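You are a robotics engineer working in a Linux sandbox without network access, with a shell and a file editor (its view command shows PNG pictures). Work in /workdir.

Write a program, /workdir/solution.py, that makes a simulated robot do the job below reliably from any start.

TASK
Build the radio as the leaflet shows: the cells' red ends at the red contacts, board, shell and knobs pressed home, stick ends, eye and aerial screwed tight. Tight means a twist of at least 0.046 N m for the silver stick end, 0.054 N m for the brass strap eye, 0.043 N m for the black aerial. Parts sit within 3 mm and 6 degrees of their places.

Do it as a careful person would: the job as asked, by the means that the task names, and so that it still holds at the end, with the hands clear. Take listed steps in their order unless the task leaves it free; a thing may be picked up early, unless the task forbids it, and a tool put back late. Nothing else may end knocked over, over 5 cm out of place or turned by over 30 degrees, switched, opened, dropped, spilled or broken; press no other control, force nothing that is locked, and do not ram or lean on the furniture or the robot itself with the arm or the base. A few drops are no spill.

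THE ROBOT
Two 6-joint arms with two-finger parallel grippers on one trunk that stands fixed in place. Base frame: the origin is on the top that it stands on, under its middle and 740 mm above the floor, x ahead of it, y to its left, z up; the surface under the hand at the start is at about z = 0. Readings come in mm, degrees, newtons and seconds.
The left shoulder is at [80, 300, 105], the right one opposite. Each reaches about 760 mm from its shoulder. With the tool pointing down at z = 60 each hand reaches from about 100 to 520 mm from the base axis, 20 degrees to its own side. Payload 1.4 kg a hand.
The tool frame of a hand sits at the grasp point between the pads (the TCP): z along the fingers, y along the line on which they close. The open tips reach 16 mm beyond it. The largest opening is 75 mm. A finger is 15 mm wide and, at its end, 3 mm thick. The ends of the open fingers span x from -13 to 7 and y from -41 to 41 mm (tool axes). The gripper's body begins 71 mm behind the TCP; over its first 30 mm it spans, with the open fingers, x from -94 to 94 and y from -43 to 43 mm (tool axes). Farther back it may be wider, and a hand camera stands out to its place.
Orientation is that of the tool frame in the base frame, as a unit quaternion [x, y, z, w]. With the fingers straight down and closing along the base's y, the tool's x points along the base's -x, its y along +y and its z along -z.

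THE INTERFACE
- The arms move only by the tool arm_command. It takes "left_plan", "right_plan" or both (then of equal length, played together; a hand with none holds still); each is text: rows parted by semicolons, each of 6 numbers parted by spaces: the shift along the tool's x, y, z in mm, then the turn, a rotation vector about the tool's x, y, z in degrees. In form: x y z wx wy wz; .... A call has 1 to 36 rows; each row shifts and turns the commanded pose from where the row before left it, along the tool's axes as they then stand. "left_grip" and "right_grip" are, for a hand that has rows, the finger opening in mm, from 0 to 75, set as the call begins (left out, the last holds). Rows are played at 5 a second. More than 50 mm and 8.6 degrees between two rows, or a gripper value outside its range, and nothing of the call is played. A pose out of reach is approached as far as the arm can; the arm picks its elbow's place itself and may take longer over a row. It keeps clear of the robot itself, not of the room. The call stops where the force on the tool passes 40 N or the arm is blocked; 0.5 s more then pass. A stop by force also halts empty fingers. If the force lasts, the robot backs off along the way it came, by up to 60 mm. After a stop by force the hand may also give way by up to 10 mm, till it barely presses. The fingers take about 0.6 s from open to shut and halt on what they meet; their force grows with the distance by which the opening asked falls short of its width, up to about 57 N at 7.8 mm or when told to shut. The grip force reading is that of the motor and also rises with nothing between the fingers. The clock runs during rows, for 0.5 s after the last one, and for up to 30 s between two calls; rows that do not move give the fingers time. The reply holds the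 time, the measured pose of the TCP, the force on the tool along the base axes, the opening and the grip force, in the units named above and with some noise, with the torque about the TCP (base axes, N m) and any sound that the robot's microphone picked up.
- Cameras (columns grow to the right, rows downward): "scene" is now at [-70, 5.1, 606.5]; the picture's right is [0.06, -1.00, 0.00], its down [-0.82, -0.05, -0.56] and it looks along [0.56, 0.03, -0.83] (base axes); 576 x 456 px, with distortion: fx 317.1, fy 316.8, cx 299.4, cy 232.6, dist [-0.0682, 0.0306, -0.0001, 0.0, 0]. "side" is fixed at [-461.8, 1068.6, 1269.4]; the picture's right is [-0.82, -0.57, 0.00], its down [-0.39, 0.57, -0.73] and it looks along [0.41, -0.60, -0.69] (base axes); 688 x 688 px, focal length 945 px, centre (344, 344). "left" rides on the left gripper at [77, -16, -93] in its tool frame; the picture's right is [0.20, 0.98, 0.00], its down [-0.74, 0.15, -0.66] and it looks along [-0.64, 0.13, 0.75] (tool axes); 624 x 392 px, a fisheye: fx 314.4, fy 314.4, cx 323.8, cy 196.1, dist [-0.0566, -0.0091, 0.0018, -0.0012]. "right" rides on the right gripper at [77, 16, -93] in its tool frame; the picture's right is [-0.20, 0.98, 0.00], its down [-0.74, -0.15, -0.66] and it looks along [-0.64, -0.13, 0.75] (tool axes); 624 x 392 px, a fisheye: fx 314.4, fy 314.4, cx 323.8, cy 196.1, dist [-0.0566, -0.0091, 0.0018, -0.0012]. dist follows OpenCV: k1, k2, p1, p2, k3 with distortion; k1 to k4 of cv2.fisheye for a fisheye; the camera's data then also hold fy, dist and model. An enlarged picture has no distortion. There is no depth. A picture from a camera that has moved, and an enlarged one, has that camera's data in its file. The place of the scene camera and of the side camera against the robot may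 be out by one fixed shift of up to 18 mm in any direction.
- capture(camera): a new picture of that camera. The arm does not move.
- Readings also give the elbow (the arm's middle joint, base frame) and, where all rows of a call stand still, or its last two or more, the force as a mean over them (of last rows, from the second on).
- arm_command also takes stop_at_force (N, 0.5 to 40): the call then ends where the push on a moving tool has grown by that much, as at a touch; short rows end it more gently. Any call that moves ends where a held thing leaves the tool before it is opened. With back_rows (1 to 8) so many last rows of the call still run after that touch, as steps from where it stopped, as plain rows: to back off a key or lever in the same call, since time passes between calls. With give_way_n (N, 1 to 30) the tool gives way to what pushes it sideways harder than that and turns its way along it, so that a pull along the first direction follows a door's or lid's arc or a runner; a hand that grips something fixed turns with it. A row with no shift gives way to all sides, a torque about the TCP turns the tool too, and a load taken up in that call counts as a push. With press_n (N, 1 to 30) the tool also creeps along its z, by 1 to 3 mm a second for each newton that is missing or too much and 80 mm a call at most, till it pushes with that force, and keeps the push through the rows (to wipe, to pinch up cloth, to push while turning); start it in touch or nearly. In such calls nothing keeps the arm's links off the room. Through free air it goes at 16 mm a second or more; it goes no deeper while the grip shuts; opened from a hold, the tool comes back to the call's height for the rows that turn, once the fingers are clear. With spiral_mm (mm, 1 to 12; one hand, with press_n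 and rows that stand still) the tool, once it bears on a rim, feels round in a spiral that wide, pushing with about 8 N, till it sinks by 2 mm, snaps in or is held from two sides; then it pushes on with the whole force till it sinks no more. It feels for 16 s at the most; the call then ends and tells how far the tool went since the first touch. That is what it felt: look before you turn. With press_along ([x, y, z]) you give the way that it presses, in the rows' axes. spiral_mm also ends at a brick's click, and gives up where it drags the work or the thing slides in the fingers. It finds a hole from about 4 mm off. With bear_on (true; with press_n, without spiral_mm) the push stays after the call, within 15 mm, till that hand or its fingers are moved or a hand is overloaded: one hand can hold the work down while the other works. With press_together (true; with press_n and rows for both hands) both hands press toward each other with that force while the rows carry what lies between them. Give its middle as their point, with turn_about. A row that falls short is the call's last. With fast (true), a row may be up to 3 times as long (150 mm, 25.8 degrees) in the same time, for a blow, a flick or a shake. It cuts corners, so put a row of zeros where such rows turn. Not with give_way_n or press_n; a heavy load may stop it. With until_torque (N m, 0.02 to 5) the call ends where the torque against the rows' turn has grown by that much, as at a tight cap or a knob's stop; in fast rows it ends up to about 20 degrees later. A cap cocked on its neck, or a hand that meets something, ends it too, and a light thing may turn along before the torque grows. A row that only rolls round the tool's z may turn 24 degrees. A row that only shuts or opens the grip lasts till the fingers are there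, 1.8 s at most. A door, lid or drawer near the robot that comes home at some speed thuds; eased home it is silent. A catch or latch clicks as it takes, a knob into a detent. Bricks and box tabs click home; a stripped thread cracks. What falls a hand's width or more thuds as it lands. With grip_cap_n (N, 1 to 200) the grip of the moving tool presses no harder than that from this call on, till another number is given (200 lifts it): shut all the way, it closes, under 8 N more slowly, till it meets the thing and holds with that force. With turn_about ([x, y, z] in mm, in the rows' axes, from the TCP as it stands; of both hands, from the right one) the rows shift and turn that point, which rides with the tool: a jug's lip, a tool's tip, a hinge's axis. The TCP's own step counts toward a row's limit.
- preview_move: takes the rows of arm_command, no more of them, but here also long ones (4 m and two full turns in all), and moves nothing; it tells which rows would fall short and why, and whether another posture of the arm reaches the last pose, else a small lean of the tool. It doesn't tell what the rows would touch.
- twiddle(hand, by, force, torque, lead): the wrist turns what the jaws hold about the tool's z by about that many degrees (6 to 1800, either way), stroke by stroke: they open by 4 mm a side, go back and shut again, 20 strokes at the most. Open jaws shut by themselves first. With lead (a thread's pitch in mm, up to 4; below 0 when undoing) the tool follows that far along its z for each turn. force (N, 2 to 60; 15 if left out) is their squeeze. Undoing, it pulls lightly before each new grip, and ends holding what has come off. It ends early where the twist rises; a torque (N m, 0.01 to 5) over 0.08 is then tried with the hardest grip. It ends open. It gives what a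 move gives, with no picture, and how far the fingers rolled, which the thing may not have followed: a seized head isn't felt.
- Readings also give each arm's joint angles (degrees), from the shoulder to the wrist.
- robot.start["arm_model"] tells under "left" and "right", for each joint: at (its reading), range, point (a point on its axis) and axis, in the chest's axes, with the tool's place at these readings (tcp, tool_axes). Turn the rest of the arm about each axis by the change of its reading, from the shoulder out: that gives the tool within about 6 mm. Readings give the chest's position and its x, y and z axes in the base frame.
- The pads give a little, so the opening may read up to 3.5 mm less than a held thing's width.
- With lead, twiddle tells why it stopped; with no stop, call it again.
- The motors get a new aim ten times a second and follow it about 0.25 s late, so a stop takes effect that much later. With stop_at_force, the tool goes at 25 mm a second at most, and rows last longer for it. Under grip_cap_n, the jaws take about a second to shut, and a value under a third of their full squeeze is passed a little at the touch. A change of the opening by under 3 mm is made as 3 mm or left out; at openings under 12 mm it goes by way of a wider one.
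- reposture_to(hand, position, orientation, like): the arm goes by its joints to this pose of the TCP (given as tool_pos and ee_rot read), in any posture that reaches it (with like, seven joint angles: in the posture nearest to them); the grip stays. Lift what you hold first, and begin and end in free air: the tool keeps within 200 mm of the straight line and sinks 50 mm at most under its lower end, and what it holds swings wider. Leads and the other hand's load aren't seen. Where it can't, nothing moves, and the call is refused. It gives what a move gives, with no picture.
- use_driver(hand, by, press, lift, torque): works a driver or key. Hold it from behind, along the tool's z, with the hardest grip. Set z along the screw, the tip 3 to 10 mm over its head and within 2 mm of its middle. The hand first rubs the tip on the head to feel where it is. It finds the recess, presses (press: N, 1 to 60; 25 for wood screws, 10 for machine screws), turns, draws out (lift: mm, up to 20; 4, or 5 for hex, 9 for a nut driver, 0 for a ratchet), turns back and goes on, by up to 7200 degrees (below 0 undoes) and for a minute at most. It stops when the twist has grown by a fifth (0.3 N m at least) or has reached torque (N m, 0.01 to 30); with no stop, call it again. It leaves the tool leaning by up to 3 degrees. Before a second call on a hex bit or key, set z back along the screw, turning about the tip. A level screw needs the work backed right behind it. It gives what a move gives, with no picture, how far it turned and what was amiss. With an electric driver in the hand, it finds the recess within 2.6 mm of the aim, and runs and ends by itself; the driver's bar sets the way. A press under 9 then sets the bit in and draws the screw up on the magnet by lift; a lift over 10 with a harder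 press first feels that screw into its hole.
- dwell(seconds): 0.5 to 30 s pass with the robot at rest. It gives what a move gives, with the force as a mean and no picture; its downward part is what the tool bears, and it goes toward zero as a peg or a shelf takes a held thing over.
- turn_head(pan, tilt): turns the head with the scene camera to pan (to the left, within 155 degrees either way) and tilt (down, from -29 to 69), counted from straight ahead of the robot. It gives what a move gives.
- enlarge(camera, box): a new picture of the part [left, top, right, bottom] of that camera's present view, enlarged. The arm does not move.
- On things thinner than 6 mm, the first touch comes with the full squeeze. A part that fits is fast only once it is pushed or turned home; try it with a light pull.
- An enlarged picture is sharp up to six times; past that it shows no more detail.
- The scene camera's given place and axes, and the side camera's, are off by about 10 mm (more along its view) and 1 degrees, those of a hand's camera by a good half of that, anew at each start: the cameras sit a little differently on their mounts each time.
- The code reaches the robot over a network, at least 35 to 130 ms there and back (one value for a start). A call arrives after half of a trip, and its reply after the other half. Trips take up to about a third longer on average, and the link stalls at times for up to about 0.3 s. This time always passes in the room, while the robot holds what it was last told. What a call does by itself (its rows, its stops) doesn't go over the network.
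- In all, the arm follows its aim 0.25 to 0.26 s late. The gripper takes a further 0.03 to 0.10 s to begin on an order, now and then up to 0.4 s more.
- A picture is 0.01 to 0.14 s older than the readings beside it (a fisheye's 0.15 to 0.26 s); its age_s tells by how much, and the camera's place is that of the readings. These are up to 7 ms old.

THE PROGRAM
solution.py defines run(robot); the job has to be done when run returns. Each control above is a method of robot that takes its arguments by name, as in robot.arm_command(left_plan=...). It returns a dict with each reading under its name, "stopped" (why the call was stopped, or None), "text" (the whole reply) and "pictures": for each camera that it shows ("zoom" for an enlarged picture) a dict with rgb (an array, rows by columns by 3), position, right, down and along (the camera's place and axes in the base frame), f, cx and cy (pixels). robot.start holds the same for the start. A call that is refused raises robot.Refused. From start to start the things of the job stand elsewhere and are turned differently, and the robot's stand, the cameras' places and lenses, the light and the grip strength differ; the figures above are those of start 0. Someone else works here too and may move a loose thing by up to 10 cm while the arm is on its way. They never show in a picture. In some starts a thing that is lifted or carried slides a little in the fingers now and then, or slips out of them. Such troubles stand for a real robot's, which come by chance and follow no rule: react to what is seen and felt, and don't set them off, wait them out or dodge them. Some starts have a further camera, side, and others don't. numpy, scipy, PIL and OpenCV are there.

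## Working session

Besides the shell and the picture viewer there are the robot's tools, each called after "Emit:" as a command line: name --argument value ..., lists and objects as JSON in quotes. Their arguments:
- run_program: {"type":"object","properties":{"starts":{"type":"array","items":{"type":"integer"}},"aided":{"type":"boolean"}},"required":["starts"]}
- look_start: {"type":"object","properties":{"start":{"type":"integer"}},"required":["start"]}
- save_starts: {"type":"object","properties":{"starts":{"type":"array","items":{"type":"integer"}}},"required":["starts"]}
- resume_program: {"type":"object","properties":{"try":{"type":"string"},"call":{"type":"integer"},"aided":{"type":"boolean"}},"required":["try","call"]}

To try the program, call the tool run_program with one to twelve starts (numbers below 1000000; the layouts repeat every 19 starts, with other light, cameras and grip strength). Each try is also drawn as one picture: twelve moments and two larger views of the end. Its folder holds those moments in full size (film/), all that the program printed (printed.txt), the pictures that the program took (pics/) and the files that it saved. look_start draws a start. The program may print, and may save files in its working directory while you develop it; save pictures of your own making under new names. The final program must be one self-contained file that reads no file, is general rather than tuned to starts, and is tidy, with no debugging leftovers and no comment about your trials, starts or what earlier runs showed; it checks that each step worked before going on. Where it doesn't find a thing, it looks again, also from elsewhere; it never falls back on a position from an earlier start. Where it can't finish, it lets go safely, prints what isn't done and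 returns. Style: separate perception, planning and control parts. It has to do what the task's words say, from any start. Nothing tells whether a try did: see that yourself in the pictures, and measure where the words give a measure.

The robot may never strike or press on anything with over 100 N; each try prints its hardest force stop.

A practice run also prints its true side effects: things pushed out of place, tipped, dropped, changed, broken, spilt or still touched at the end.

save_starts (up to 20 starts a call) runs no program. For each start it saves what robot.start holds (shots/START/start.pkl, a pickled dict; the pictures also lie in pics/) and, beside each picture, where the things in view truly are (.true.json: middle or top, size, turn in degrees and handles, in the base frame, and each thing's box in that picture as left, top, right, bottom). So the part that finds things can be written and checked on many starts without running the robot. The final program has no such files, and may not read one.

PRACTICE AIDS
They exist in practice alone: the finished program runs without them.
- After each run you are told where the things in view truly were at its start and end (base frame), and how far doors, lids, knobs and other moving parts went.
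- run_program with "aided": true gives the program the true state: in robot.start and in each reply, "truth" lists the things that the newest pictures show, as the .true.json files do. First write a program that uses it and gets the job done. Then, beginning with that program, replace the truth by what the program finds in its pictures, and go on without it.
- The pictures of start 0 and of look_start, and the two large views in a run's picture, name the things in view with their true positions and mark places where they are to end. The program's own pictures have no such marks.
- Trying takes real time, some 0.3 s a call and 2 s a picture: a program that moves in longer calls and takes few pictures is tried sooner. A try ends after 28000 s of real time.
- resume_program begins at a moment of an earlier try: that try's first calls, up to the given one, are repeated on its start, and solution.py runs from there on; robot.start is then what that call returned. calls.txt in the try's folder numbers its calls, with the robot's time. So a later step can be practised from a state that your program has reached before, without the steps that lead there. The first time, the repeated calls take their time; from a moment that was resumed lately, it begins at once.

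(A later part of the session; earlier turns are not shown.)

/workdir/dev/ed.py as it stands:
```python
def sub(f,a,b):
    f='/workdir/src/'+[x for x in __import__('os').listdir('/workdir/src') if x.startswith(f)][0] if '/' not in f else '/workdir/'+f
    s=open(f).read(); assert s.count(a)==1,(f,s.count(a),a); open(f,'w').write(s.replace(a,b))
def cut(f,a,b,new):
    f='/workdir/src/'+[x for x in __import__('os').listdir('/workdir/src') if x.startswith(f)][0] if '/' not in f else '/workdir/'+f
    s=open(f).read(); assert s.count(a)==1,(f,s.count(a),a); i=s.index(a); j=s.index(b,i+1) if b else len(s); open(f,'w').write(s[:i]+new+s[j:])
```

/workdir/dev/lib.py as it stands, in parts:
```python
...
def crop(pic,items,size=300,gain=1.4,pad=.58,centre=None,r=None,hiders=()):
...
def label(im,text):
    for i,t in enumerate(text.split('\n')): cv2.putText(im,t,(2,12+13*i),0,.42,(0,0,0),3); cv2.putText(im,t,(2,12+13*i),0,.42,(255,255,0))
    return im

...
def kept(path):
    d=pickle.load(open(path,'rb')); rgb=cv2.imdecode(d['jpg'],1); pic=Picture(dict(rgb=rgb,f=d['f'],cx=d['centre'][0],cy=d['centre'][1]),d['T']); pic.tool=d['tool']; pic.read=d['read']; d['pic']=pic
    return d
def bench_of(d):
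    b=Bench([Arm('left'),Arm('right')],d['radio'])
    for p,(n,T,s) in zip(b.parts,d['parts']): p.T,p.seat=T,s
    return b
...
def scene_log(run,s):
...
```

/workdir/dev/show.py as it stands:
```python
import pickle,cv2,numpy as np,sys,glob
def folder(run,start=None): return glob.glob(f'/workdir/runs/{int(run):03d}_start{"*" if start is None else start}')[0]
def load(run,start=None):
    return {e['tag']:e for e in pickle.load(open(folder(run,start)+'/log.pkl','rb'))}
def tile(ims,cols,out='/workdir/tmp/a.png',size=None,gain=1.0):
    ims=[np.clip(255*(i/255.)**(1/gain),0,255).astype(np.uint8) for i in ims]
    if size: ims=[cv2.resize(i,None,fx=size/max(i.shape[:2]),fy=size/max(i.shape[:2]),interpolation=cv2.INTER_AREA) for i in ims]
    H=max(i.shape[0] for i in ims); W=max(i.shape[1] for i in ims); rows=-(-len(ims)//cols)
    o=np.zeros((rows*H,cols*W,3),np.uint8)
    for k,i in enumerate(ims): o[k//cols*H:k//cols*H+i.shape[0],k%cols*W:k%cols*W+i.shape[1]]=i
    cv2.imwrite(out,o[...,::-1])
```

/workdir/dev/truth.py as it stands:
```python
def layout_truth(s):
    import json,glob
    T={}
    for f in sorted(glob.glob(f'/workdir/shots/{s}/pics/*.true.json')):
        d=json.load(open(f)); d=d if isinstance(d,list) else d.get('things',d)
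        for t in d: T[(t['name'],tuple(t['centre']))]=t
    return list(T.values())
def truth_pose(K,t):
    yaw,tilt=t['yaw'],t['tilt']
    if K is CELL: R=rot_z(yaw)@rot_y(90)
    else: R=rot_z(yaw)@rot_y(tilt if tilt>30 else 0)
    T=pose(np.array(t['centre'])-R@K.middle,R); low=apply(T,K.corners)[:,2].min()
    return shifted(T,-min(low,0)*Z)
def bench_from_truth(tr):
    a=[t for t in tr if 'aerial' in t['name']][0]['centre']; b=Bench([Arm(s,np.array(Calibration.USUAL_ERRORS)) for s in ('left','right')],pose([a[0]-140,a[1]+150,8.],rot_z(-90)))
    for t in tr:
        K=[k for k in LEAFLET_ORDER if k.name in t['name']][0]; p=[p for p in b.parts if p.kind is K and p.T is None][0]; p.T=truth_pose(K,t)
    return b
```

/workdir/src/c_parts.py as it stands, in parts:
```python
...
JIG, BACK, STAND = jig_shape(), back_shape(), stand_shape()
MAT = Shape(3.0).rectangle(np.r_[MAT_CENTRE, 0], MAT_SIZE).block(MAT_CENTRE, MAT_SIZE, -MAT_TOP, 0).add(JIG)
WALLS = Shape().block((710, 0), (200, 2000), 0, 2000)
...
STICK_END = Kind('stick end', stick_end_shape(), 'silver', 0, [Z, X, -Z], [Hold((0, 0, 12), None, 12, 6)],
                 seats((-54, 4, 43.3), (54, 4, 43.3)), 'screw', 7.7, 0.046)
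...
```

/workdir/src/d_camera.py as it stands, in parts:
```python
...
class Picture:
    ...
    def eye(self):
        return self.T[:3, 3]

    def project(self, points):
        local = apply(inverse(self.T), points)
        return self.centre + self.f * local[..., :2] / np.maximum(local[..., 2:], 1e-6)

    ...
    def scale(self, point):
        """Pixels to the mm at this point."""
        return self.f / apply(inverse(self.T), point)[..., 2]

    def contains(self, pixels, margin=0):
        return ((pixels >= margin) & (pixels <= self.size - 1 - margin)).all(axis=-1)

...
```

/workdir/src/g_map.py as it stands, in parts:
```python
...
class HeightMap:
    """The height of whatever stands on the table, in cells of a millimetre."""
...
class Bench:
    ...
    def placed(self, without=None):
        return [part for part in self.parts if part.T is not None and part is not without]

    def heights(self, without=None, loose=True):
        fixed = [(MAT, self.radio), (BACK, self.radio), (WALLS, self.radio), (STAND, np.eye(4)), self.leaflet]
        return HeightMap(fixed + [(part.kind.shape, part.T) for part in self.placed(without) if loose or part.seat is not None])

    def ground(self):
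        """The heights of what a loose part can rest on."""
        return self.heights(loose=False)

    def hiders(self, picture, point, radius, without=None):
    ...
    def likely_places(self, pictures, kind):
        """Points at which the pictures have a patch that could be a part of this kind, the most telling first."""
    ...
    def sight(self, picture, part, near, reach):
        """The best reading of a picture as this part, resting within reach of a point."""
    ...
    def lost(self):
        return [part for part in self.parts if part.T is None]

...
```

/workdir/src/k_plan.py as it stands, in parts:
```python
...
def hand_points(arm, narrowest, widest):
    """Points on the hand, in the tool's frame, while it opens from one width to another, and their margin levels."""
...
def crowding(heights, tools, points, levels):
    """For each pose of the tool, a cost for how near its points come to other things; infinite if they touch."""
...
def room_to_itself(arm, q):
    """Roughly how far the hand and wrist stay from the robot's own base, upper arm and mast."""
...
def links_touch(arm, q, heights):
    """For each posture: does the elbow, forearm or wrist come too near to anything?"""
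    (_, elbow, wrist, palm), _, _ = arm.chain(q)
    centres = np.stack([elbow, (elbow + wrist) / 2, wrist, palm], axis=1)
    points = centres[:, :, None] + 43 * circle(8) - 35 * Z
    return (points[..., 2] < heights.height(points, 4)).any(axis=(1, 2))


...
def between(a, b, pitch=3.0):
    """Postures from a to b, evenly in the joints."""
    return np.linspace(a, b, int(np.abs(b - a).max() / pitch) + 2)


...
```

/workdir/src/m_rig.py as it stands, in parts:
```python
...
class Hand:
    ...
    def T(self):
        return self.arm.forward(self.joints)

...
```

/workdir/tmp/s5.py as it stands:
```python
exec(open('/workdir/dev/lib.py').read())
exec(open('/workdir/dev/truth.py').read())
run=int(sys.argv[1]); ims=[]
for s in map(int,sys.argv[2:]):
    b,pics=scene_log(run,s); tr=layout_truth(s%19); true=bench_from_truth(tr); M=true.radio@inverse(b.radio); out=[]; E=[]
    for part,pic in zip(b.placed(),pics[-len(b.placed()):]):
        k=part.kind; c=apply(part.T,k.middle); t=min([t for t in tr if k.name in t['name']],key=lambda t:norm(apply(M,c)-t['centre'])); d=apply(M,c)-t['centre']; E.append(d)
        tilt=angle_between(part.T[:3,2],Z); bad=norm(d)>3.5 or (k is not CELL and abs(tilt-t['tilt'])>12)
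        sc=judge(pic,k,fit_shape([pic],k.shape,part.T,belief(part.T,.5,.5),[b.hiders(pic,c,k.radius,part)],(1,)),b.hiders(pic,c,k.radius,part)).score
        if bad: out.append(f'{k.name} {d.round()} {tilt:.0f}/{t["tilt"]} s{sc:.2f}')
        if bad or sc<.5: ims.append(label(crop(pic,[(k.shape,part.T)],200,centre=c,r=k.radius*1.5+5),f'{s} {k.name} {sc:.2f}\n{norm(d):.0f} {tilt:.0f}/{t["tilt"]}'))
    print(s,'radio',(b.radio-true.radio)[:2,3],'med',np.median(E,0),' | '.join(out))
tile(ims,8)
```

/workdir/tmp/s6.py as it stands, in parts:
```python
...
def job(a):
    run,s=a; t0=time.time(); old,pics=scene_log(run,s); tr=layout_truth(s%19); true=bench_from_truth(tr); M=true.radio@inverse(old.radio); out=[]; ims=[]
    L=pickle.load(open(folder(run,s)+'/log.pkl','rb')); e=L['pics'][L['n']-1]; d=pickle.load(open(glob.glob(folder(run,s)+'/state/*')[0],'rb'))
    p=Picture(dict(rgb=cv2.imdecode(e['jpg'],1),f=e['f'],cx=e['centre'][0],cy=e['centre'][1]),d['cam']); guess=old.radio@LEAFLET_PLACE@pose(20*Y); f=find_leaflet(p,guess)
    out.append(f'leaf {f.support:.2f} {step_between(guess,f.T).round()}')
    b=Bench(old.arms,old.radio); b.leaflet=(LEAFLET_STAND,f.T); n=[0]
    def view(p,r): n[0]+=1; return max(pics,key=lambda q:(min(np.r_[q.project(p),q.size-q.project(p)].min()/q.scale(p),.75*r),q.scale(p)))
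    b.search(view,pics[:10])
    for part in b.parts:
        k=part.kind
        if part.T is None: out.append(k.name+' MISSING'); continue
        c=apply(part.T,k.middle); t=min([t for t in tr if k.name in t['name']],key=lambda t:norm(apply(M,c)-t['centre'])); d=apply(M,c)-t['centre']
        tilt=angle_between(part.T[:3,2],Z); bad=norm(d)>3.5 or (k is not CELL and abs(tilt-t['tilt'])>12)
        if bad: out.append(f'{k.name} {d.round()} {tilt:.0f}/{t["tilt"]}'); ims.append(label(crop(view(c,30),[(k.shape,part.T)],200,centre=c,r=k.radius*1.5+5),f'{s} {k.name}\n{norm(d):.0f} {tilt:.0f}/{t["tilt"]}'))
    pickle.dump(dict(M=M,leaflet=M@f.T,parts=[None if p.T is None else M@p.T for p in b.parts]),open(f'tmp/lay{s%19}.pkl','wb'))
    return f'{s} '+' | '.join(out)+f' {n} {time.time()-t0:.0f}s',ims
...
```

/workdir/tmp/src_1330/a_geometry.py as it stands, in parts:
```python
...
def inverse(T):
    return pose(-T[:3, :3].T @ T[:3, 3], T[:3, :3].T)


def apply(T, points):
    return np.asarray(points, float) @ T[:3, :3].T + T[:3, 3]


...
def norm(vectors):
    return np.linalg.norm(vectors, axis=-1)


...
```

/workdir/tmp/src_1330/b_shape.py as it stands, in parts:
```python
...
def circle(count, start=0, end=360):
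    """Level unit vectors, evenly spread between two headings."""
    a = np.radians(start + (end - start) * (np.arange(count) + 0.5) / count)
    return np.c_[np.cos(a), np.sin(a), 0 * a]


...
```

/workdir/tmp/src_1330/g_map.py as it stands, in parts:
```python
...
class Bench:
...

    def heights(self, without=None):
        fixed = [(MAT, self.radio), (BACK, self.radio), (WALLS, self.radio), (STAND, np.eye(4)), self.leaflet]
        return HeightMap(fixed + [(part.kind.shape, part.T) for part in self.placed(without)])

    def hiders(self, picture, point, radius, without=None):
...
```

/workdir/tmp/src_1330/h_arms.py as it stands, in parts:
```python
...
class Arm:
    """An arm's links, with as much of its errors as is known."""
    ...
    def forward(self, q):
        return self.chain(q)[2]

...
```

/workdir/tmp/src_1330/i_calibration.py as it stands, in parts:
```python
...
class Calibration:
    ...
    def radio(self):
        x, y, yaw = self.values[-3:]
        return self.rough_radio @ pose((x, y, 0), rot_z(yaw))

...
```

Emit:
run_program --starts '[67,68,69,70,71,72,73,74,75,82]'

```text
start 67: the program ran to its end; ended at 205 s after 131 calls; force stops 0; side effects: none; picture: runs/022_start67/film.png
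truly, at the start (base frame, mm): yellow cell middle [203.0, -4.0, 17.0], turned 175.0 degrees; yellow cell middle [300.0, -10.0, 17.0], turned -90.0 degrees; black display middle [214.0, -81.0, 22.0], turned -61.0 degrees; purple radio module middle [244.0, -176.0, 30.0], turned 12.0 degrees; red gimbal middle [493.0, 146.0, 32.0], turned -17.0 degrees; orange switch middle [298.0, -156.0, 32.0], turned -58.0 degrees; blue gimbal middle [463.0, -90.0, 32.0], turned -127.0 degrees; orange switch middle [200.0, -304.0, 8.0], turned -160.0 degrees; green main board middle [316.0, -101.0, 15.0], turned 92.0 degrees; white front shell middle [365.0, 455.0, 21.0], turned 92.0 degrees; silver stick end middle [422.0, -194.0, 14.0], turned -153.0 degrees; black knob middle [260.0, 261.0, 16.0], turned 43.0 degrees; silver stick end middle [346.0, -247.0, 14.0], turned 147.0 degrees; black knob middle [305.0, 275.0, 16.0], turned -90.0 degrees; brass strap eye middle [406.0, 307.0, 16.0], turned -82.0 degrees; black aerial middle [455.0, -10.0, 48.0], turned -90.0 degrees
truly, at the end (base frame, mm): yellow cell middle [203.0, -4.0, 17.0], turned 175.0 degrees; yellow cell middle [300.0, -10.0, 17.0], turned -90.0 degrees; black display middle [214.0, -81.0, 22.0], turned -61.0 degrees; purple radio module middle [244.0, -176.0, 30.0], turned 12.0 degrees; red gimbal middle [493.0, 146.0, 32.0], turned -17.0 degrees; orange switch middle [298.0, -156.0, 32.0], turned -58.0 degrees; blue gimbal middle [463.0, -90.0, 32.0], turned -127.0 degrees; orange switch middle [200.0, -304.0, 8.0], turned -160.0 degrees; green main board middle [316.0, -101.0, 15.0], turned 92.0 degrees; white front shell middle [365.0, 455.0, 21.0], turned 92.0 degrees; silver stick end middle [422.0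, -194.0, 14.0], turned -153.0 degrees; black knob middle [260.0, 261.0, 16.0], turned 43.0 degrees; silver stick end middle [346.0, -247.0, 14.0], turned 147.0 degrees; black knob middle [305.0, 275.0, 16.0], turned -90.0 degrees; brass strap eye middle [406.0, 307.0, 16.0], turned -82.0 degrees; black aerial middle [455.0, -10.0, 48.0], turned -90.0 degrees
survey 50 71 lost []
real 568 cpu 89

start 68: the program ran to its end; ended at 190 s after 124 calls; force stops 0; side effects: none; picture: runs/022_start68/film.png
truly, at the start (base frame, mm): yellow cell middle [250.0, 40.0, 17.0], turned -90.0 degrees; yellow cell middle [300.0, 40.0, 17.0], turned -90.0 degrees; black display middle [245.0, -149.0, 22.0], turned 81.0 degrees; purple radio module middle [223.0, -229.0, 30.0], turned -5.0 degrees; red gimbal middle [454.0, 130.0, 32.0], turned -131.0 degrees; orange switch middle [430.0, -36.0, 32.0], turned 153.0 degrees; blue gimbal middle [359.0, -239.0, 30.0], turned -61.0 degrees; orange switch middle [469.0, -205.0, 32.0], turned 161.0 degrees; green main board middle [310.0, -60.0, 15.0], turned -90.0 degrees; white front shell middle [313.0, 511.0, 21.0], turned 88.0 degrees; silver stick end middle [430.0, -87.0, 14.0], turned 121.0 degrees; black knob middle [245.0, 333.0, 16.0], turned 127.0 degrees; silver stick end middle [414.0, -144.0, 14.0], turned -101.0 degrees; black knob middle [310.0, 345.0, 16.0], turned 51.0 degrees; brass strap eye middle [430.0, 286.0, 16.0], turned 163.0 degrees; black aerial middle [455.0, 40.0, 48.0], turned -90.0 degrees
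truly, at the end (base frame, mm): yellow cell middle [250.0, 40.0, 17.0], turned -90.0 degrees; yellow cell middle [300.0, 40.0, 17.0], turned -90.0 degrees; black display middle [245.0, -149.0, 22.0], turned 81.0 degrees; purple radio module middle [223.0, -229.0, 30.0], turned -5.0 degrees; red gimbal middle [454.0, 130.0, 32.0], turned -131.0 degrees; orange switch middle [430.0, -36.0, 32.0], turned 153.0 degrees; blue gimbal middle [359.0, -239.0, 30.0], turned -61.0 degrees; orange switch middle [469.0, -205.0, 32.0], turned 161.0 degrees; green main board middle [310.0, -60.0, 15.0], turned -90.0 degrees; white front shell middle [313.0, 511.0, 21.0], turned 88.0 degrees; silver stick end middle [430.0, -87.0, 14.0], turned 121.0 degrees; black knob middle [245.0, 333.0, 16.0], turned 127.0 degrees; silver stick end middle [414.0, -144.0, 14.0], turned -101.0 degrees; black knob middle [310.0, 345.0, 16.0], turned 51.0 degrees; brass strap eye middle [430.0, 286.0, 16.0], turned 163.0 degrees; black aerial middle [455.0, 40.0, 48.0], turned -90.0 degrees
survey 43 67 lost []
real 537 cpu 85

start 69: the program ran to its end; ended at 242 s after 148 calls; force stops 0; side effects: none; picture: runs/022_start69/film.png
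truly, at the start (base frame, mm): yellow cell middle [200.0, -60.0, 17.0], turned -90.0 degrees; yellow cell middle [250.0, -60.0, 17.0], turned -90.0 degrees; black display middle [235.0, -325.0, 22.0], turned -64.0 degrees; purple radio module middle [156.0, -42.0, 30.0], turned -81.0 degrees; red gimbal middle [446.0, -19.0, 32.0], turned -179.0 degrees; orange switch middle [485.0, -149.0, 10.0], turned 109.0 degrees; blue gimbal middle [415.0, -289.0, 32.0], turned 111.0 degrees; orange switch middle [340.0, -170.0, 32.0], turned 65.0 degrees; green main board middle [260.0, -160.0, 15.0], turned -90.0 degrees; white front shell middle [267.0, 447.0, 21.0], turned -109.0 degrees; silver stick end middle [330.0, -220.0, 18.0], turned -90.0 degrees; black knob middle [132.0, 270.0, 8.0], turned -93.0 degrees; silver stick end middle [310.0, -265.0, 14.0], turned -22.0 degrees; black knob middle [229.0, 307.0, 16.0], turned -62.0 degrees; brass strap eye middle [298.0, 250.0, 16.0], turned -156.0 degrees; black aerial middle [405.0, -60.0, 48.0], turned -90.0 degrees
truly, at the end (base frame, mm): yellow cell middle [200.0, -60.0, 17.0], turned -90.0 degrees; yellow cell middle [250.0, -60.0, 17.0], turned -90.0 degrees; black display middle [235.0, -325.0, 22.0], turned -64.0 degrees; purple radio module middle [156.0, -42.0, 30.0], turned -81.0 degrees; red gimbal middle [446.0, -19.0, 32.0], turned -179.0 degrees; orange switch middle [485.0, -149.0, 10.0], turned 109.0 degrees; blue gimbal middle [415.0, -289.0, 32.0], turned 111.0 degrees; orange switch middle [340.0, -170.0, 32.0], turned 65.0 degrees; green main board middle [260.0, -160.0, 15.0], turned -90.0 degrees; white front shell middle [267.0, 447.0, 21.0], turned -109.0 degrees; silver stick end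 middle [330.0, -220.0, 18.0], turned -90.0 degrees; black knob middle [132.0, 270.0, 8.0], turned -93.0 degrees; silver stick end middle [310.0, -265.0, 14.0], turned -22.0 degrees; black knob middle [229.0, 307.0, 16.0], turned -62.0 degrees; brass strap eye middle [298.0, 250.0, 16.0], turned -156.0 degrees; black aerial middle [405.0, -60.0, 48.0], turned -90.0 degrees
survey 67 111 lost ['stick end']
real 690 cpu 128

start 70: the program ran to its end; ended at 211 s after 126 calls; force stops 0; side effects: none; picture: runs/022_start70/film.png
truly, at the start (base frame, mm): yellow cell middle [206.0, -16.0, 17.0], turned 24.0 degrees; yellow cell middle [323.0, -87.0, 17.0], turned -170.0 degrees; black display middle [225.0, -115.0, 22.0], turned 172.0 degrees; purple radio module middle [215.0, -217.0, 30.0], turned 52.0 degrees; red gimbal middle [483.0, 160.0, 32.0], turned -161.0 degrees; orange switch middle [296.0, -276.0, 32.0], turned -104.0 degrees; blue gimbal middle [452.0, -193.0, 32.0], turned -36.0 degrees; orange switch middle [422.0, -327.0, 8.0], turned -104.0 degrees; green main board middle [283.0, -130.0, 15.0], turned -93.0 degrees; white front shell middle [314.0, 473.0, 21.0], turned 61.0 degrees; silver stick end middle [352.0, -169.0, 14.0], turned 147.0 degrees; black knob middle [244.0, 332.0, 16.0], turned -173.0 degrees; silver stick end middle [348.0, -254.0, 14.0], turned -126.0 degrees; black knob middle [305.0, 275.0, 16.0], turned -90.0 degrees; brass strap eye middle [362.0, 321.0, 16.0], turned 108.0 degrees; black aerial middle [455.0, -10.0, 48.0], turned -90.0 degrees
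truly, at the end (base frame, mm): yellow cell middle [206.0, -16.0, 17.0], turned 24.0 degrees; yellow cell middle [323.0, -87.0, 17.0], turned -170.0 degrees; black display middle [225.0, -115.0, 22.0], turned 172.0 degrees; purple radio module middle [215.0, -217.0, 30.0], turned 52.0 degrees; red gimbal middle [483.0, 160.0, 32.0], turned -161.0 degrees; orange switch middle [296.0, -276.0, 32.0], turned -104.0 degrees; blue gimbal middle [452.0, -193.0, 32.0], turned -36.0 degrees; orange switch middle [422.0, -327.0, 8.0], turned -104.0 degrees; green main board middle [283.0, -130.0, 15.0], turned -93.0 degrees; white front shell middle [314.0, 473.0, 21.0], turned 61.0 degrees; silver stick end middle [352.0, -169.0, 14.0], turned 147.0 degrees; black knob middle [244.0, 332.0, 16.0], turned -173.0 degrees; silver stick end middle [348.0, -254.0, 14.0], turned -126.0 degrees; black knob middle [305.0, 275.0, 16.0], turned -90.0 degrees; brass strap eye middle [362.0, 321.0, 16.0], turned 108.0 degrees; black aerial middle [455.0, -10.0, 48.0], turned -90.0 degrees
survey 44 70 lost []
real 572 cpu 96

start 71: the program ran to its end; ended at 254 s after 138 calls; force stops 0; side effects: none; picture: runs/022_start71/film.png
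truly, at the start (base frame, mm): yellow cell middle [161.0, 16.0, 9.0], turned 38.0 degrees; yellow cell middle [300.0, -10.0, 17.0], turned -90.0 degrees; black display middle [238.0, -92.0, 22.0], turned 91.0 degrees; purple radio module middle [193.0, -209.0, 27.0], turned -122.0 degrees; red gimbal middle [435.0, 122.0, 32.0], turned 176.0 degrees; orange switch middle [550.0, -137.0, 8.0], turned 42.0 degrees; blue gimbal middle [324.0, -223.0, 32.0], turned 111.0 degrees; orange switch middle [227.0, -261.0, 32.0], turned -34.0 degrees; green main board middle [286.0, -125.0, 15.0], turned -64.0 degrees; white front shell middle [388.0, 415.0, 21.0], turned -34.0 degrees; silver stick end middle [415.0, -180.0, 14.0], turned -170.0 degrees; black knob middle [216.0, 299.0, 16.0], turned 155.0 degrees; silver stick end middle [440.0, -277.0, 14.0], turned -53.0 degrees; black knob middle [305.0, 275.0, 16.0], turned -90.0 degrees; brass strap eye middle [429.0, 225.0, 16.0], turned 167.0 degrees; black aerial middle [455.0, -10.0, 48.0], turned -90.0 degrees
truly, at the end (base frame, mm): yellow cell middle [161.0, 16.0, 9.0], turned 38.0 degrees; yellow cell middle [300.0, -10.0, 17.0], turned -90.0 degrees; black display middle [238.0, -92.0, 22.0], turned 91.0 degrees; purple radio module middle [193.0, -209.0, 27.0], turned -122.0 degrees; red gimbal middle [435.0, 122.0, 32.0], turned 176.0 degrees; orange switch middle [550.0, -137.0, 8.0], turned 42.0 degrees; blue gimbal middle [324.0, -223.0, 32.0], turned 111.0 degrees; orange switch middle [227.0, -261.0, 32.0], turned -34.0 degrees; green main board middle [286.0, -125.0, 15.0], turned -64.0 degrees; white front shell middle [388.0, 415.0, 21.0], turned -34.0 degrees; silver stick end middle [415.0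, -180.0, 14.0], turned -170.0 degrees; black knob middle [216.0, 299.0, 16.0], turned 155.0 degrees; silver stick end middle [440.0, -277.0, 14.0], turned -53.0 degrees; black knob middle [305.0, 275.0, 16.0], turned -90.0 degrees; brass strap eye middle [429.0, 225.0, 16.0], turned 167.0 degrees; black aerial middle [455.0, -10.0, 48.0], turned -90.0 degrees
survey 57 132 lost []
real 717 cpu 151

start 72: the program ran to its end; ended at 198 s after 128 calls; force stops 0; side effects: none; picture: runs/022_start72/film.png
truly, at the start (base frame, mm): yellow cell middle [200.0, 40.0, 17.0], turned -90.0 degrees; yellow cell middle [250.0, 40.0, 17.0], turned -90.0 degrees; black display middle [336.0, -98.0, 22.0], turned 20.0 degrees; purple radio module middle [142.0, -217.0, 27.0], turned -51.0 degrees; red gimbal middle [413.0, 152.0, 32.0], turned -137.0 degrees; orange switch middle [319.0, -54.0, 32.0], turned -152.0 degrees; blue gimbal middle [444.0, -89.0, 32.0], turned 43.0 degrees; orange switch middle [164.0, 34.0, 32.0], turned 48.0 degrees; green main board middle [266.0, -41.0, 15.0], turned 69.0 degrees; white front shell middle [304.0, 541.0, 21.0], turned -72.0 degrees; silver stick end middle [383.0, -151.0, 14.0], turned -109.0 degrees; black knob middle [200.0, 325.0, 16.0], turned -90.0 degrees; silver stick end middle [290.0, -212.0, 14.0], turned 155.0 degrees; black knob middle [219.0, 361.0, 16.0], turned -171.0 degrees; brass strap eye middle [292.0, 373.0, 16.0], turned -59.0 degrees; black aerial middle [405.0, 40.0, 48.0], turned -90.0 degrees
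truly, at the end (base frame, mm): yellow cell middle [200.0, 40.0, 17.0], turned -90.0 degrees; yellow cell middle [250.0, 40.0, 17.0], turned -90.0 degrees; black display middle [336.0, -98.0, 22.0], turned 20.0 degrees; purple radio module middle [142.0, -217.0, 27.0], turned -51.0 degrees; red gimbal middle [413.0, 152.0, 32.0], turned -137.0 degrees; orange switch middle [319.0, -54.0, 32.0], turned -152.0 degrees; blue gimbal middle [444.0, -89.0, 32.0], turned 43.0 degrees; orange switch middle [164.0, 34.0, 32.0], turned 48.0 degrees; green main board middle [266.0, -41.0, 15.0], turned 69.0 degrees; white front shell middle [304.0, 541.0, 21.0], turned -72.0 degrees; silver stick end middle [383.0, -151.0, 14.0], turned -109.0 degrees; black knob middle [200.0, 325.0, 16.0], turned -90.0 degrees; silver stick end middle [290.0, -212.0, 14.0], turned 155.0 degrees; black knob middle [219.0, 361.0, 16.0], turned -171.0 degrees; brass strap eye middle [292.0, 373.0, 16.0], turned -59.0 degrees; black aerial middle [405.0, 40.0, 48.0], turned -90.0 degrees
survey 48 76 lost []
real 586 cpu 104

start 73: the program ran to its end; ended at 222 s after 122 calls; force stops 0; side effects: none; picture: runs/022_start73/film.png
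truly, at the start (base frame, mm): yellow cell middle [250.0, -10.0, 17.0], turned -90.0 degrees; yellow cell middle [300.0, -10.0, 17.0], turned -90.0 degrees; black display middle [208.0, -151.0, 22.0], turned 158.0 degrees; purple radio module middle [477.0, -128.0, 30.0], turned 133.0 degrees; red gimbal middle [504.0, 10.0, 32.0], turned 158.0 degrees; orange switch middle [260.0, -185.0, 32.0], turned -14.0 degrees; blue gimbal middle [246.0, -294.0, 29.0], turned 159.0 degrees; orange switch middle [419.0, -181.0, 32.0], turned 95.0 degrees; green main board middle [319.0, -92.0, 15.0], turned 99.0 degrees; white front shell middle [278.0, 473.0, 21.0], turned 9.0 degrees; silver stick end middle [364.0, -136.0, 14.0], turned -139.0 degrees; black knob middle [196.0, 242.0, 8.0], turned -50.0 degrees; silver stick end middle [351.0, -254.0, 14.0], turned -158.0 degrees; black knob middle [298.0, 313.0, 16.0], turned 82.0 degrees; brass strap eye middle [387.0, 289.0, 16.0], turned -118.0 degrees; black aerial middle [455.0, -10.0, 48.0], turned -90.0 degrees
truly, at the end (base frame, mm): yellow cell middle [250.0, -10.0, 17.0], turned -90.0 degrees; yellow cell middle [300.0, -10.0, 17.0], turned -90.0 degrees; black display middle [208.0, -151.0, 22.0], turned 158.0 degrees; purple radio module middle [477.0, -128.0, 30.0], turned 133.0 degrees; red gimbal middle [504.0, 10.0, 32.0], turned 158.0 degrees; orange switch middle [260.0, -185.0, 32.0], turned -14.0 degrees; blue gimbal middle [246.0, -294.0, 29.0], turned 159.0 degrees; orange switch middle [419.0, -181.0, 32.0], turned 95.0 degrees; green main board middle [319.0, -92.0, 15.0], turned 99.0 degrees; white front shell middle [278.0, 473.0, 21.0], turned 9.0 degrees; silver stick end middle [364.0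, -136.0, 14.0], turned -139.0 degrees; black knob middle [196.0, 242.0, 8.0], turned -50.0 degrees; silver stick end middle [351.0, -254.0, 14.0], turned -158.0 degrees; black knob middle [298.0, 313.0, 16.0], turned 82.0 degrees; brass strap eye middle [387.0, 289.0, 16.0], turned -118.0 degrees; black aerial middle [455.0, -10.0, 48.0], turned -90.0 degrees
survey 41 96 lost []
real 641 cpu 118

start 74: the program ran to its end; ended at 211 s after 142 calls; force stops 0; side effects: none; picture: runs/022_start74/film.png
truly, at the start (base frame, mm): yellow cell middle [226.0, 0.0, 17.0], turned -166.0 degrees; yellow cell middle [300.0, -10.0, 17.0], turned -90.0 degrees; black display middle [215.0, -261.0, 22.0], turned 100.0 degrees; purple radio module middle [444.0, -138.0, 30.0], turned 91.0 degrees; red gimbal middle [475.0, 114.0, 32.0], turned 86.0 degrees; orange switch middle [391.0, -252.0, 32.0], turned -4.0 degrees; blue gimbal middle [463.0, -202.0, 32.0], turned -28.0 degrees; orange switch middle [213.0, -145.0, 32.0], turned -99.0 degrees; green main board middle [310.0, -110.0, 15.0], turned -90.0 degrees; white front shell middle [298.0, 432.0, 21.0], turned -125.0 degrees; silver stick end middle [352.0, -140.0, 14.0], turned -164.0 degrees; black knob middle [245.0, 265.0, 16.0], turned 19.0 degrees; silver stick end middle [406.0, -294.0, 10.0], turned -102.0 degrees; black knob middle [288.0, 270.0, 16.0], turned 58.0 degrees; brass strap eye middle [360.0, 275.0, 21.0], turned -90.0 degrees; black aerial middle [455.0, -10.0, 48.0], turned -90.0 degrees
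truly, at the end (base frame, mm): yellow cell middle [226.0, 0.0, 17.0], turned -166.0 degrees; yellow cell middle [300.0, -10.0, 17.0], turned -90.0 degrees; black display middle [215.0, -261.0, 22.0], turned 100.0 degrees; purple radio module middle [444.0, -138.0, 30.0], turned 91.0 degrees; red gimbal middle [475.0, 114.0, 32.0], turned 86.0 degrees; orange switch middle [391.0, -252.0, 32.0], turned -4.0 degrees; blue gimbal middle [463.0, -202.0, 32.0], turned -28.0 degrees; orange switch middle [213.0, -145.0, 32.0], turned -99.0 degrees; green main board middle [310.0, -110.0, 15.0], turned -90.0 degrees; white front shell middle [298.0, 432.0, 21.0], turned -125.0 degrees; silver stick end middle [352.0, -140.0, 14.0], turned -164.0 degrees; black knob middle [245.0, 265.0, 16.0], turned 19.0 degrees; silver stick end middle [406.0, -294.0, 10.0], turned -102.0 degrees; black knob middle [288.0, 270.0, 16.0], turned 58.0 degrees; brass strap eye middle [360.0, 275.0, 21.0], turned -90.0 degrees; black aerial middle [455.0, -10.0, 48.0], turned -90.0 degrees
survey 61 83 lost []
real 615 cpu 107

start 75: the program ran to its end; ended at 185 s after 121 calls; force stops 0; side effects: none; picture: runs/022_start75/film.png
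truly, at the start (base frame, mm): yellow cell middle [169.0, -43.0, 17.0], turned -33.0 degrees; yellow cell middle [250.0, -60.0, 17.0], turned -90.0 degrees; black display middle [212.0, -259.0, 22.0], turned 23.0 degrees; purple radio module middle [351.0, -309.0, 30.0], turned -22.0 degrees; red gimbal middle [391.0, 39.0, 32.0], turned 150.0 degrees; orange switch middle [158.0, -111.0, 32.0], turned -106.0 degrees; blue gimbal middle [425.0, -182.0, 32.0], turned -172.0 degrees; orange switch middle [126.0, -289.0, 10.0], turned 105.0 degrees; green main board middle [260.0, -160.0, 15.0], turned -90.0 degrees; white front shell middle [301.0, 364.0, 21.0], turned 145.0 degrees; silver stick end middle [367.0, -187.0, 14.0], turned 150.0 degrees; black knob middle [136.0, 184.0, 8.0], turned -86.0 degrees; silver stick end middle [326.0, -229.0, 14.0], turned -113.0 degrees; black knob middle [254.0, 211.0, 16.0], turned 79.0 degrees; brass strap eye middle [371.0, 183.0, 16.0], turned -15.0 degrees; black aerial middle [405.0, -60.0, 48.0], turned -90.0 degrees
truly, at the end (base frame, mm): yellow cell middle [169.0, -43.0, 17.0], turned -33.0 degrees; yellow cell middle [250.0, -60.0, 17.0], turned -90.0 degrees; black display middle [212.0, -259.0, 22.0], turned 23.0 degrees; purple radio module middle [351.0, -309.0, 30.0], turned -22.0 degrees; red gimbal middle [391.0, 39.0, 32.0], turned 150.0 degrees; orange switch middle [158.0, -111.0, 32.0], turned -106.0 degrees; blue gimbal middle [425.0, -182.0, 32.0], turned -172.0 degrees; orange switch middle [126.0, -289.0, 10.0], turned 105.0 degrees; green main board middle [260.0, -160.0, 15.0], turned -90.0 degrees; white front shell middle [301.0, 364.0, 21.0], turned 145.0 degrees; silver stick end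 middle [367.0, -187.0, 14.0], turned 150.0 degrees; black knob middle [136.0, 184.0, 8.0], turned -86.0 degrees; silver stick end middle [326.0, -229.0, 14.0], turned -113.0 degrees; black knob middle [254.0, 211.0, 16.0], turned 79.0 degrees; brass strap eye middle [371.0, 183.0, 16.0], turned -15.0 degrees; black aerial middle [405.0, -60.0, 48.0], turned -90.0 degrees
survey 39 57 lost []
real 524 cpu 79

start 82: the program ran to its end; ended at 113 s after 63 calls; force stops 0; side effects: none; picture: runs/022_start82/film.png
truly, at the start (base frame, mm): yellow cell middle [65.0, -14.0, 9.0], turned 99.0 degrees; yellow cell middle [250.0, -60.0, 17.0], turned -90.0 degrees; black display middle [392.0, -217.0, 22.0], turned 69.0 degrees; purple radio module middle [142.0, -108.0, 27.0], turned -11.0 degrees; red gimbal middle [425.0, 57.0, 32.0], turned -98.0 degrees; orange switch middle [216.0, -300.0, 32.0], turned 176.0 degrees; blue gimbal middle [410.0, -306.0, 32.0], turned -19.0 degrees; orange switch middle [349.0, -292.0, 32.0], turned -159.0 degrees; green main board middle [224.0, -143.0, 15.0], turned -48.0 degrees; white front shell middle [264.0, 350.0, 21.0], turned 87.0 degrees; silver stick end middle [319.0, -205.0, 14.0], turned 85.0 degrees; black knob middle [137.0, 256.0, 8.0], turned -94.0 degrees; silver stick end middle [297.0, -261.0, 14.0], turned 130.0 degrees; black knob middle [196.0, 227.0, 16.0], turned 130.0 degrees; brass strap eye middle [310.0, 225.0, 21.0], turned -90.0 degrees; black aerial middle [405.0, -60.0, 48.0], turned -90.0 degrees
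truly, at the end (base frame, mm): yellow cell middle [65.0, -14.0, 9.0], turned 99.0 degrees; yellow cell middle [250.0, -60.0, 17.0], turned -90.0 degrees; black display middle [392.0, -217.0, 22.0], turned 69.0 degrees; purple radio module middle [142.0, -108.0, 27.0], turned -11.0 degrees; red gimbal middle [425.0, 57.0, 32.0], turned -98.0 degrees; orange switch middle [216.0, -300.0, 32.0], turned 176.0 degrees; blue gimbal middle [410.0, -306.0, 32.0], turned -19.0 degrees; orange switch middle [349.0, -292.0, 32.0], turned -159.0 degrees; green main board middle [224.0, -143.0, 15.0], turned -48.0 degrees; white front shell middle [264.0, 350.0, 21.0], turned 87.0 degrees; silver stick end middle [319.0, -205.0, 14.0], turned 85.0 degrees; black knob middle [137.0, 256.0, 8.0], turned -94.0 degrees; silver stick end middle [297.0, -261.0, 14.0], turned 130.0 degrees; black knob middle [196.0, 227.0, 16.0], turned 130.0 degrees; brass strap eye middle [310.0, 225.0, 21.0], turned -90.0 degrees; black aerial middle [405.0, -60.0, 48.0], turned -90.0 degrees
 last):
  File "solution.py", line 2488, in run
    try: (G.get('dev_run') or _run)(Spy(robot))
         ~~~~~~~~~~~~~~~~~~~~~~~~~~^^^^^^^^^^^^
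  File "<string>", line 31, in dev_run
  File "solution.py", line 2474, in w
    try: return f(s, *a, **k)
                ~^^^^^^^^^^^^
  File "solution.py", line 2150, in survey
    self.park(hand)
    ~~~~~~~~~^^^^^^
  File "solution.py", line 2474, in w
    try: return f(s, *a, **k)
                ~^^^^^^^^^^^^
  File "solution.py", line 2046, in park
    stretches = self.route(hand, hand.arm.forward(ready), hand.width)
  File "solution.py", line 2064, in route
    raise Setback('there is no clear way')
<run_path>.Setback: there is no clear way

real 217 cpu 24
```

```bash
cd /workdir; export PYTHONPATH=$PYTHONPATH:/workdir/dev OMP_NUM_THREADS=1; grep -v "^ " runs/022_start82/trace.txt | grep -v "arm_com" | cut -c1-170 | tail -32; grep "arm_com" runs/022_start82/trace.txt | tail -2; sed -i 's/pics\[:10\]/pics[:10 if run==21 else 15]/' tmp/s6.py;  python tmp/s5.py 22 67 68 69 70 71 72 73 74 75
```

```text
[  27   25.9]  fingers 24.0 0.85 [-5.23 -3.14  4.9  -0.14 -0.69  0.11]
[  27   25.9]  fingers 74.5 0.83 [-4.41 -3.39  3.59 -0.16 -0.37 -0.06]
[  29   29.5]  radio fit 0.61 [12.94  3.69 13.58  1.72 -4.12  2.01]
[  31   38.9]  radio fit 0.75 [ 8.52 -6.79  4.29 -0.8  -2.06 -0.55]
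[  33   42.2]  radio fit 0.75 [-2.69  0.37 -1.77  0.01  0.48 -0.1 ]
[  35   46.9]  radio fit 0.74 [ 2.49  0.17  0.71  0.21 -0.21 -0.04]
[  37   51.5]  radio fit 0.7 [ 0.51 -0.99 -0.34 -0.02 -0.11  0.  ]
[  39   55.2]  radio fit 0.7 [ 0.23  0.5  -0.12  0.15 -0.06  0.14]
[  41   60.1]  radio fit 0.73 [ 0.54 -1.13 -0.84 -0.17 -0.06 -0.17]
[  41   60.1] cal [ 0.15  0.39  0.56  2.44  3.09 -1.02  0.    0.03  0.09  0.43  0.68  0.3   3.89  1.28 -4.99  0.64  0.02  0.15  0.78 -0.11 -2.01  0.67 -1.35 -0.  ] radio 
[  41   60.1] resid [0.27 0.53 0.27 0.08 0.1  0.08]
[  41   60.1] calibrate
[  41   60.1]  park
[  49   76.4]  fingers 24.0 0.83 [-4.7   0.5  -1.37  0.3  -0.4  -0.12]
[  49   76.4]  fingers 75.0 0.72 [-5.27  0.37 -0.78  0.35 -0.04  0.08]
[  51   80.2]  radio fit 0.61 [-18.17  15.93   2.52   3.87   3.     1.8 ]
[  53   87.0]  radio fit 0.68 [ 0.05  0.4  -0.72  0.85 -1.26 -0.34]
[  55   94.3]  radio fit 0.69 [ 3.06 -1.03 -4.05 -0.22 -0.61  0.09]
[  57   98.2]  radio fit 0.69 [-1.66  1.67  2.65 -0.05  0.34  0.09]
[  59  103.3]  radio fit 0.62 [ 0.35 -0.94 -0.23 -0.02 -0.25  0.02]
[  61  107.7]  radio fit 0.63 [ 1.    0.6  -1.07  0.12 -0.19  0.04]
[  63  112.9]  radio fit 0.69 [-0.24 -0.86 -0.18 -0.09  0.14 -0.05]
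[  63  112.9] cal [ 0.25 -0.08  0.5   3.9  -0.74  2.9   0.    0.05  0.04  0.39  1.06  0.28 -1.36 -4.39 -3.24  0.08 -0.11  0.13  3.59 -1.51 -2.57  0.14 -0.79  0.  ] radio 
[  63  112.9] resid [0.36 0.24 0.38 0.09 0.05 0.12]
[  63  112.9] survey
[  63  112.9]  park
[  63  112.9]  park
[  63  112.9]   SETBACK park there is no clear way
[  63  112.9]  SETBACK survey there is no clear way
[  63  112.9] Traceback (most recent call last):
<run_path>.Setback: there is no clear way

[  60  107.7]   . r arm_com 8  [ 234.03 -107.28  250.54] F [0.2, 0.6, 1.1] w 74.8 0.0  
[  62  112.9]   . r arm_com 10  [195.64  35.51 207.01] F [-0.5, -2.3, -1.0] w 74.8 0.0  
67 radio [-10.81  -0.66] med [-0.2  -0.25  0.  ] 
68 radio [-3.   -2.54] med [-0.1  -0.18 -0.03] 
69 radio [ 5.51 -5.06] med [ 0.1  -0.16 -0.08] 
70 radio [-0.05 -2.02] med [-0.1  -0.21 -0.02] 
71 radio [3.02 1.19] med [-0.   -0.13  0.02] 
72 radio [-17.82  -2.34] med [ 0.06 -0.16 -0.03] 
73 radio [1.75 2.56] med [ 0.04 -0.21  0.01] 
74 radio [-1.69 -1.32] med [ 0.13 -0.22 -0.01] 
75 radio [-3.21  2.4 ] med [-0.16 -0.26 -0.  ] switch [-24.  38.  75.] 90/90 s0.21
```

```bash
cd /workdir; export PYTHONPATH=$PYTHONPATH:/workdir/dev OMP_NUM_THREADS=1; python - <<'E'
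from ed import *
sub('g_','''    def heights(self, without=None, loose=True):
        fixed = [(MAT, self.radio), (BACK, self.radio), (WALLS, self.radio), (STAND, np.eye(4)), self.leaflet]
        return HeightMap(fixed + [(part.kind.shape, part.T) for part in self.placed(without) if loose or part.seat is not None])
''','''    def heights(self, without=None):
        fixed = [(MAT, self.radio), (BACK, self.radio), (WALLS, self.radio), (STAND, np.eye(4)), self.leaflet]
        return HeightMap(fixed + [(part.kind.shape, part.T) for part in self.placed(without)])
''')
sub('g_',"        return self.heights(loose=False)\n","        seated = [(part.kind.shape, part.T) for part in self.placed() if part.seat is not None]\n        return HeightMap([(MAT, self.radio), (BACK, self.radio)] + seated)\n")
E
cat > tmp/s8.py <<'E'
exec(open('/workdir/dev/lib.py').read())
exec(open('/workdir/dev/truth.py').read())
d=kept(sorted(glob.glob('runs/022_start82/keep/*radio.pkl'))[-1]); b=bench_of(d); arm=Arm('right'); q=d['read']; print(q)
H=b.heights(); ready=np.array([0,-5,95,62,90,0.]); Q=between(q,ready); print(room_to_itself(arm,Q).round(),links_touch(arm,Q,H)*1, crowding(H,arm.forward(Q),*hand_points(arm,75,75)))
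b,pics=scene_log(22,69); tr=layout_truth(12); true=bench_from_truth(tr); M=b.radio@inverse(true.radio); c=apply(M,(330,-220,18)); part=b.lost()[0]
print([round(norm(p-c)) for p in b.likely_places(pics[:15],STICK_END)])
ims=[]
for pic in pics:
    if pic.contains(pic.project(c),30) and pic.radius<60:
        s=b.sight(pic,part,c,6); print(pic.radius,round(s.score,2),s.T[2,:3]); ims.append(crop(pic,[(STICK_END.shape,s.T)],200,centre=c,r=25))
for s in (57,58,59,60,61,62,64,65,66,67,68,69,70,71,72,73,74,75):
    b,pics=scene_log(21 if s<67 else 22,s)
    for part,pic in zip(b.placed(),pics[-len(b.placed()):]):
        if part.kind is STICK_END: ims.append(label(crop(pic,[],140,centre=apply(part.T,STICK_END.middle),r=16),str(s))); a,e=[(pic.project(apply(part.T,(0,0,z)))-pic.project(apply(part.T,STICK_END.middle)))/pic.scale(part.T[:3,3])*70/16+70 for z in (0,-4)]; cv2.circle(ims[-1],tuple(e.round().astype(int)),2,(255,0,0),-1)
tile(ims,10,size=140)
E
python tmp/s8.py
```

```text
[ 86.73  19.06  71.68  78.43 123.31 -49.65]
[ 61.  76.  91. 106. 121. 136. 149. 148. 147. 146. 145. 144. 144. 143. 142. 141. 140. 140. 139. 138. 138. 138. 137. 137. 137. 137. 137. 138. 138. 139.] [0 0 0 0 0 0 0 0 0 0 0 0 0 0 0 0 0 0 0 0 0 0 0 0 0 0 0 0 0 0] [0. 0. 0. 0. 0. 0. 0. 0. 0. 0. 0. 0. 0. 0. 0. 0. 0. 0. 0. 0. 0. 0. 0. 0. 0. 0. 0. 0. 0. 0.]
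[560, 7, 572, 162, 594, 242, 509, 511, 279, 741, 190, 527, 135, 132, 168, 277, 149, 512, 195, 190, 522, 490, 204, 185, 694, 311, 219, 457, 166, 335, 211, 210, 434, 188, 197, 215, 423, 664, 444, 225, 256, 296, 413, 186, 149, 282, 542, 196, 704, 208, 318, 192, 379, 677, 537, 120, 467, 479, 322, 289, 395, 356, 183, 482, 184, 177, 151, 287, 719, 346, 258, 317, 176, 177, 552, 194, 522, 306, 308, 275, 308, 551, 278, 242, 208, 722, 297, 147, 291, 288, 258, 291, 261, 107, 234, 238, 233, 245, 270, 111, 268, 233, 284, 332, 267, 246, 107, 305, 313, 204, 227, 278, 242, 278, 196, 262, 193, 335, 235, 357, 221, 223, 750, 370, 255, 510, 185, 333, 300, 188, 217, 715, 271, 122, 258, 201, 229, 105, 210, 222, 213, 199, 213, 738, 222, 759, 211, 113, 248, 221, 593, 319, 741, 487, 226, 181, 222, 325, 173, 208, 208, 273, 311, 751, 294, 666, 168, 174, 266, 268, 122, 704, 710, 175, 212, 290, 153, 200, 287, 234, 673, 104, 270, 414, 263, 321, 222, 278, 258, 175, 688, 201, 621, 216, 308, 243, 229, 313, 769, 343, 722, 258, 372, 452, 360, 242, 762, 304, 342, 615, 355, 343, 739, 123, 306, 355, 656, 326, 128, 235, 119, 762, 130, 333, 250, 332, 729, 643, 259, 353, 144, 161, 272, 313, 706, 244, 287, 512, 208, 230, 303, 207, 227, 240, 233, 255, 733, 783, 447, 251, 395, 563, 326, 641, 347, 279, 293, 274, 679, 157, 249, 231, 266, 242, 251, 272, 700, 362, 236, 141, 213, 186, 290, 417, 223, 135, 288, 319, 242, 318, 294, 272, 245, 208, 237, 140, 172, 207, 545, 268, 278, 234, 234, 141, 332, 306, 260, 631, 596, 796, 249, 191, 268, 260, 272, 344, 258, 249, 293, 227, 627, 161, 304, 203, 298, 637, 207, 639, 611, 245, 177, 223, 335, 150, 729, 617, 246, 235, 338, 598, 789, 200, 209, 236, 682, 117, 126, 176, 296, 766, 210, 217, 613, 792, 389, 134, 782, 229, 394, 280, 409, 800, 305, 732, 262, 271, 158, 192, 186, 260, 159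, 623, 242, 379, 127, 282, 281, 177, 224, 241, 296, 190, 205, 238, 375, 257, 676, 348, 757, 247, 315, 259, 144, 802, 267, 261, 198, 198, 440, 329, 127, 203, 770, 249, 182, 213, 356, 214, 128, 171, 193, 250, 195, 170, 173, 190, 263, 169, 193, 792, 229, 286, 152, 205, 408, 159, 262, 471, 270, 246, 250, 225, 791, 185, 260, 219, 209, 457, 377, 261, 495, 235, 266, 726, 234, 170, 816, 779, 288, 276, 216, 431, 220, 231, 157, 187, 799, 386, 217, 339, 220, 302, 289, 466, 205, 251, 253, 244, 262, 295, 531, 805, 319, 162, 821, 460, 180, 142, 746, 537, 398, 229, 784, 920, 474, 294, 49, 263, 187, 297, 186, 184, 215, 162, 248, 160, 157, 209, 163, 224, 853, 211, 745, 183, 248, 211, 206, 331, 527, 237, 170, 314, 301, 666, 847, 302, 246, 250, 801, 194, 155, 810, 249, 188, 830, 477, 670, 225, 209, 515, 759, 267, 95, 298, 324, 235, 255, 202, 228, 160, 237, 297, 312, 657, 858, 845, 185, 306, 270, 224, 221, 394, 685, 265, 281, 726, 574, 297, 349, 763, 659, 174, 845, 233, 355, 145, 183, 821, 774, 224, 788, 249, 258, 440, 173, 330, 841, 885, 585, 136, 500, 242, 288, 494, 126, 201, 840, 812, 790, 569, 228, 738, 235, 612, 210, 831, 288, 225, 459, 800, 432, 246, 294, 389, 277, 217, 306, 165, 743, 375, 296, 847, 252, 649, 530, 269, 256, 741, 146, 311, 322, 750, 238, 829, 851, 388, 314, 163, 625, 593, 404, 788, 354, 349, 883, 831, 449, 298, 861, 397, 479, 170, 860, 192, 765, 799, 809, 369, 824, 379, 596, 916, 820, 721, 565, 807, 827, 150, 309, 327, 256, 265, 250, 707, 386, 317, 322, 260, 418, 778, 268, 229, 714, 838, 283, 914, 414, 839, 613, 839, 449, 823, 879, 477, 202, 200, 869, 414, 490, 449, 687, 469, 245, 243, 259, 243, 830, 844, 264, 368, 706, 266, 259, 826, 701, 329, 90, 338, 134, 475, 282, 228, 291, 407, 907, 847, 299, 744, 501, 427, 681, 548, 692, 726, 834, 877, 842, 824, 147, 504, 642, 474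, 860, 775, 113, 831, 169, 791, 132, 900, 701, 688, 689, 800, 844, 151, 800, 807, 902, 407, 717, 899, 450, 281, 809, 760, 189, 602, 758, 763, 906, 494, 544, 441, 226, 801, 759, 867, 446, 519, 484, 224, 820, 305, 456, 702, 570, 778, 473, 559, 821, 482, 270, 766, 283, 270, 801, 889, 294, 739, 739, 241, 156, 686, 730, 806, 792, 863, 624, 845, 801, 785, 427, 424, 741, 714, 829, 877, 230, 904, 812, 857, 766, 905, 773, 651, 797, 841, 847, 284, 426, 711, 731, 862, 827, 504, 897, 766, 345, 781, 418, 750, 752, 851, 277, 662, 769, 818, 849, 678, 537, 734, 670, 824, 710, 353, 794, 261, 896, 815, 800, 681, 808, 458, 869, 815, 819, 637, 220, 140, 631, 410, 816, 775, 47, 394, 339, 806, 770, 874, 484, 890, 175, 310, 831, 890, 271, 339, 355, 675, 465, 829, 891, 437, 869, 365, 697, 764, 676, 240, 672, 719, 350, 380, 649, 887, 339, 869, 460, 642, 852, 757, 824, 483, 445, 682, 322, 832, 356, 780, 114, 874, 786, 789, 873, 901, 239, 771, 465, 456, 778, 280, 524, 767, 651, 887, 806, 214, 652, 722, 856, 853, 882, 806, 292, 897, 435, 837, 759, 822, 312, 368, 830, 775, 699, 611, 445, 386, 307, 747, 844, 102, 437, 790, 83, 416, 261, 280, 885, 755, 841, 864, 874, 779, 422, 888, 170, 888, 446, 867, 528, 429, 809, 393, 859, 368, 884, 456, 409, 110, 868, 394, 426, 311, 316, 386, 407, 378, 397, 589, 265, 414, 317, 514, 820, 315, 458, 666, 618, 205, 722, 361, 284, 580, 217, 626, 396, 721, 571, 336, 633, 375, 363, 299, 357, 245, 496, 599, 562, 303, 310, 542, 413, 590, 362, 624, 51, 273, 235, 374, 290, 548, 685, 283, 548, 613, 590, 573, 521, 223, 276, 608, 302, 287, 663, 525, 464, 617, 259, 266, 124, 586, 679, 233, 616, 548, 39, 570, 602, 558, 540, 444, 401]
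44.25460531051597 0.3 [ 0.98 -0.    0.19]
44.25460531051597 0.34 [ 0.99  0.01 -0.17]
38.35473399548794 0.34 [ 1. -0. -0.]
38.35473399548794 0.34 [ 0.99  0.01 -0.17]
38.35473399548794 0.33 [0. 0. 1.]
```

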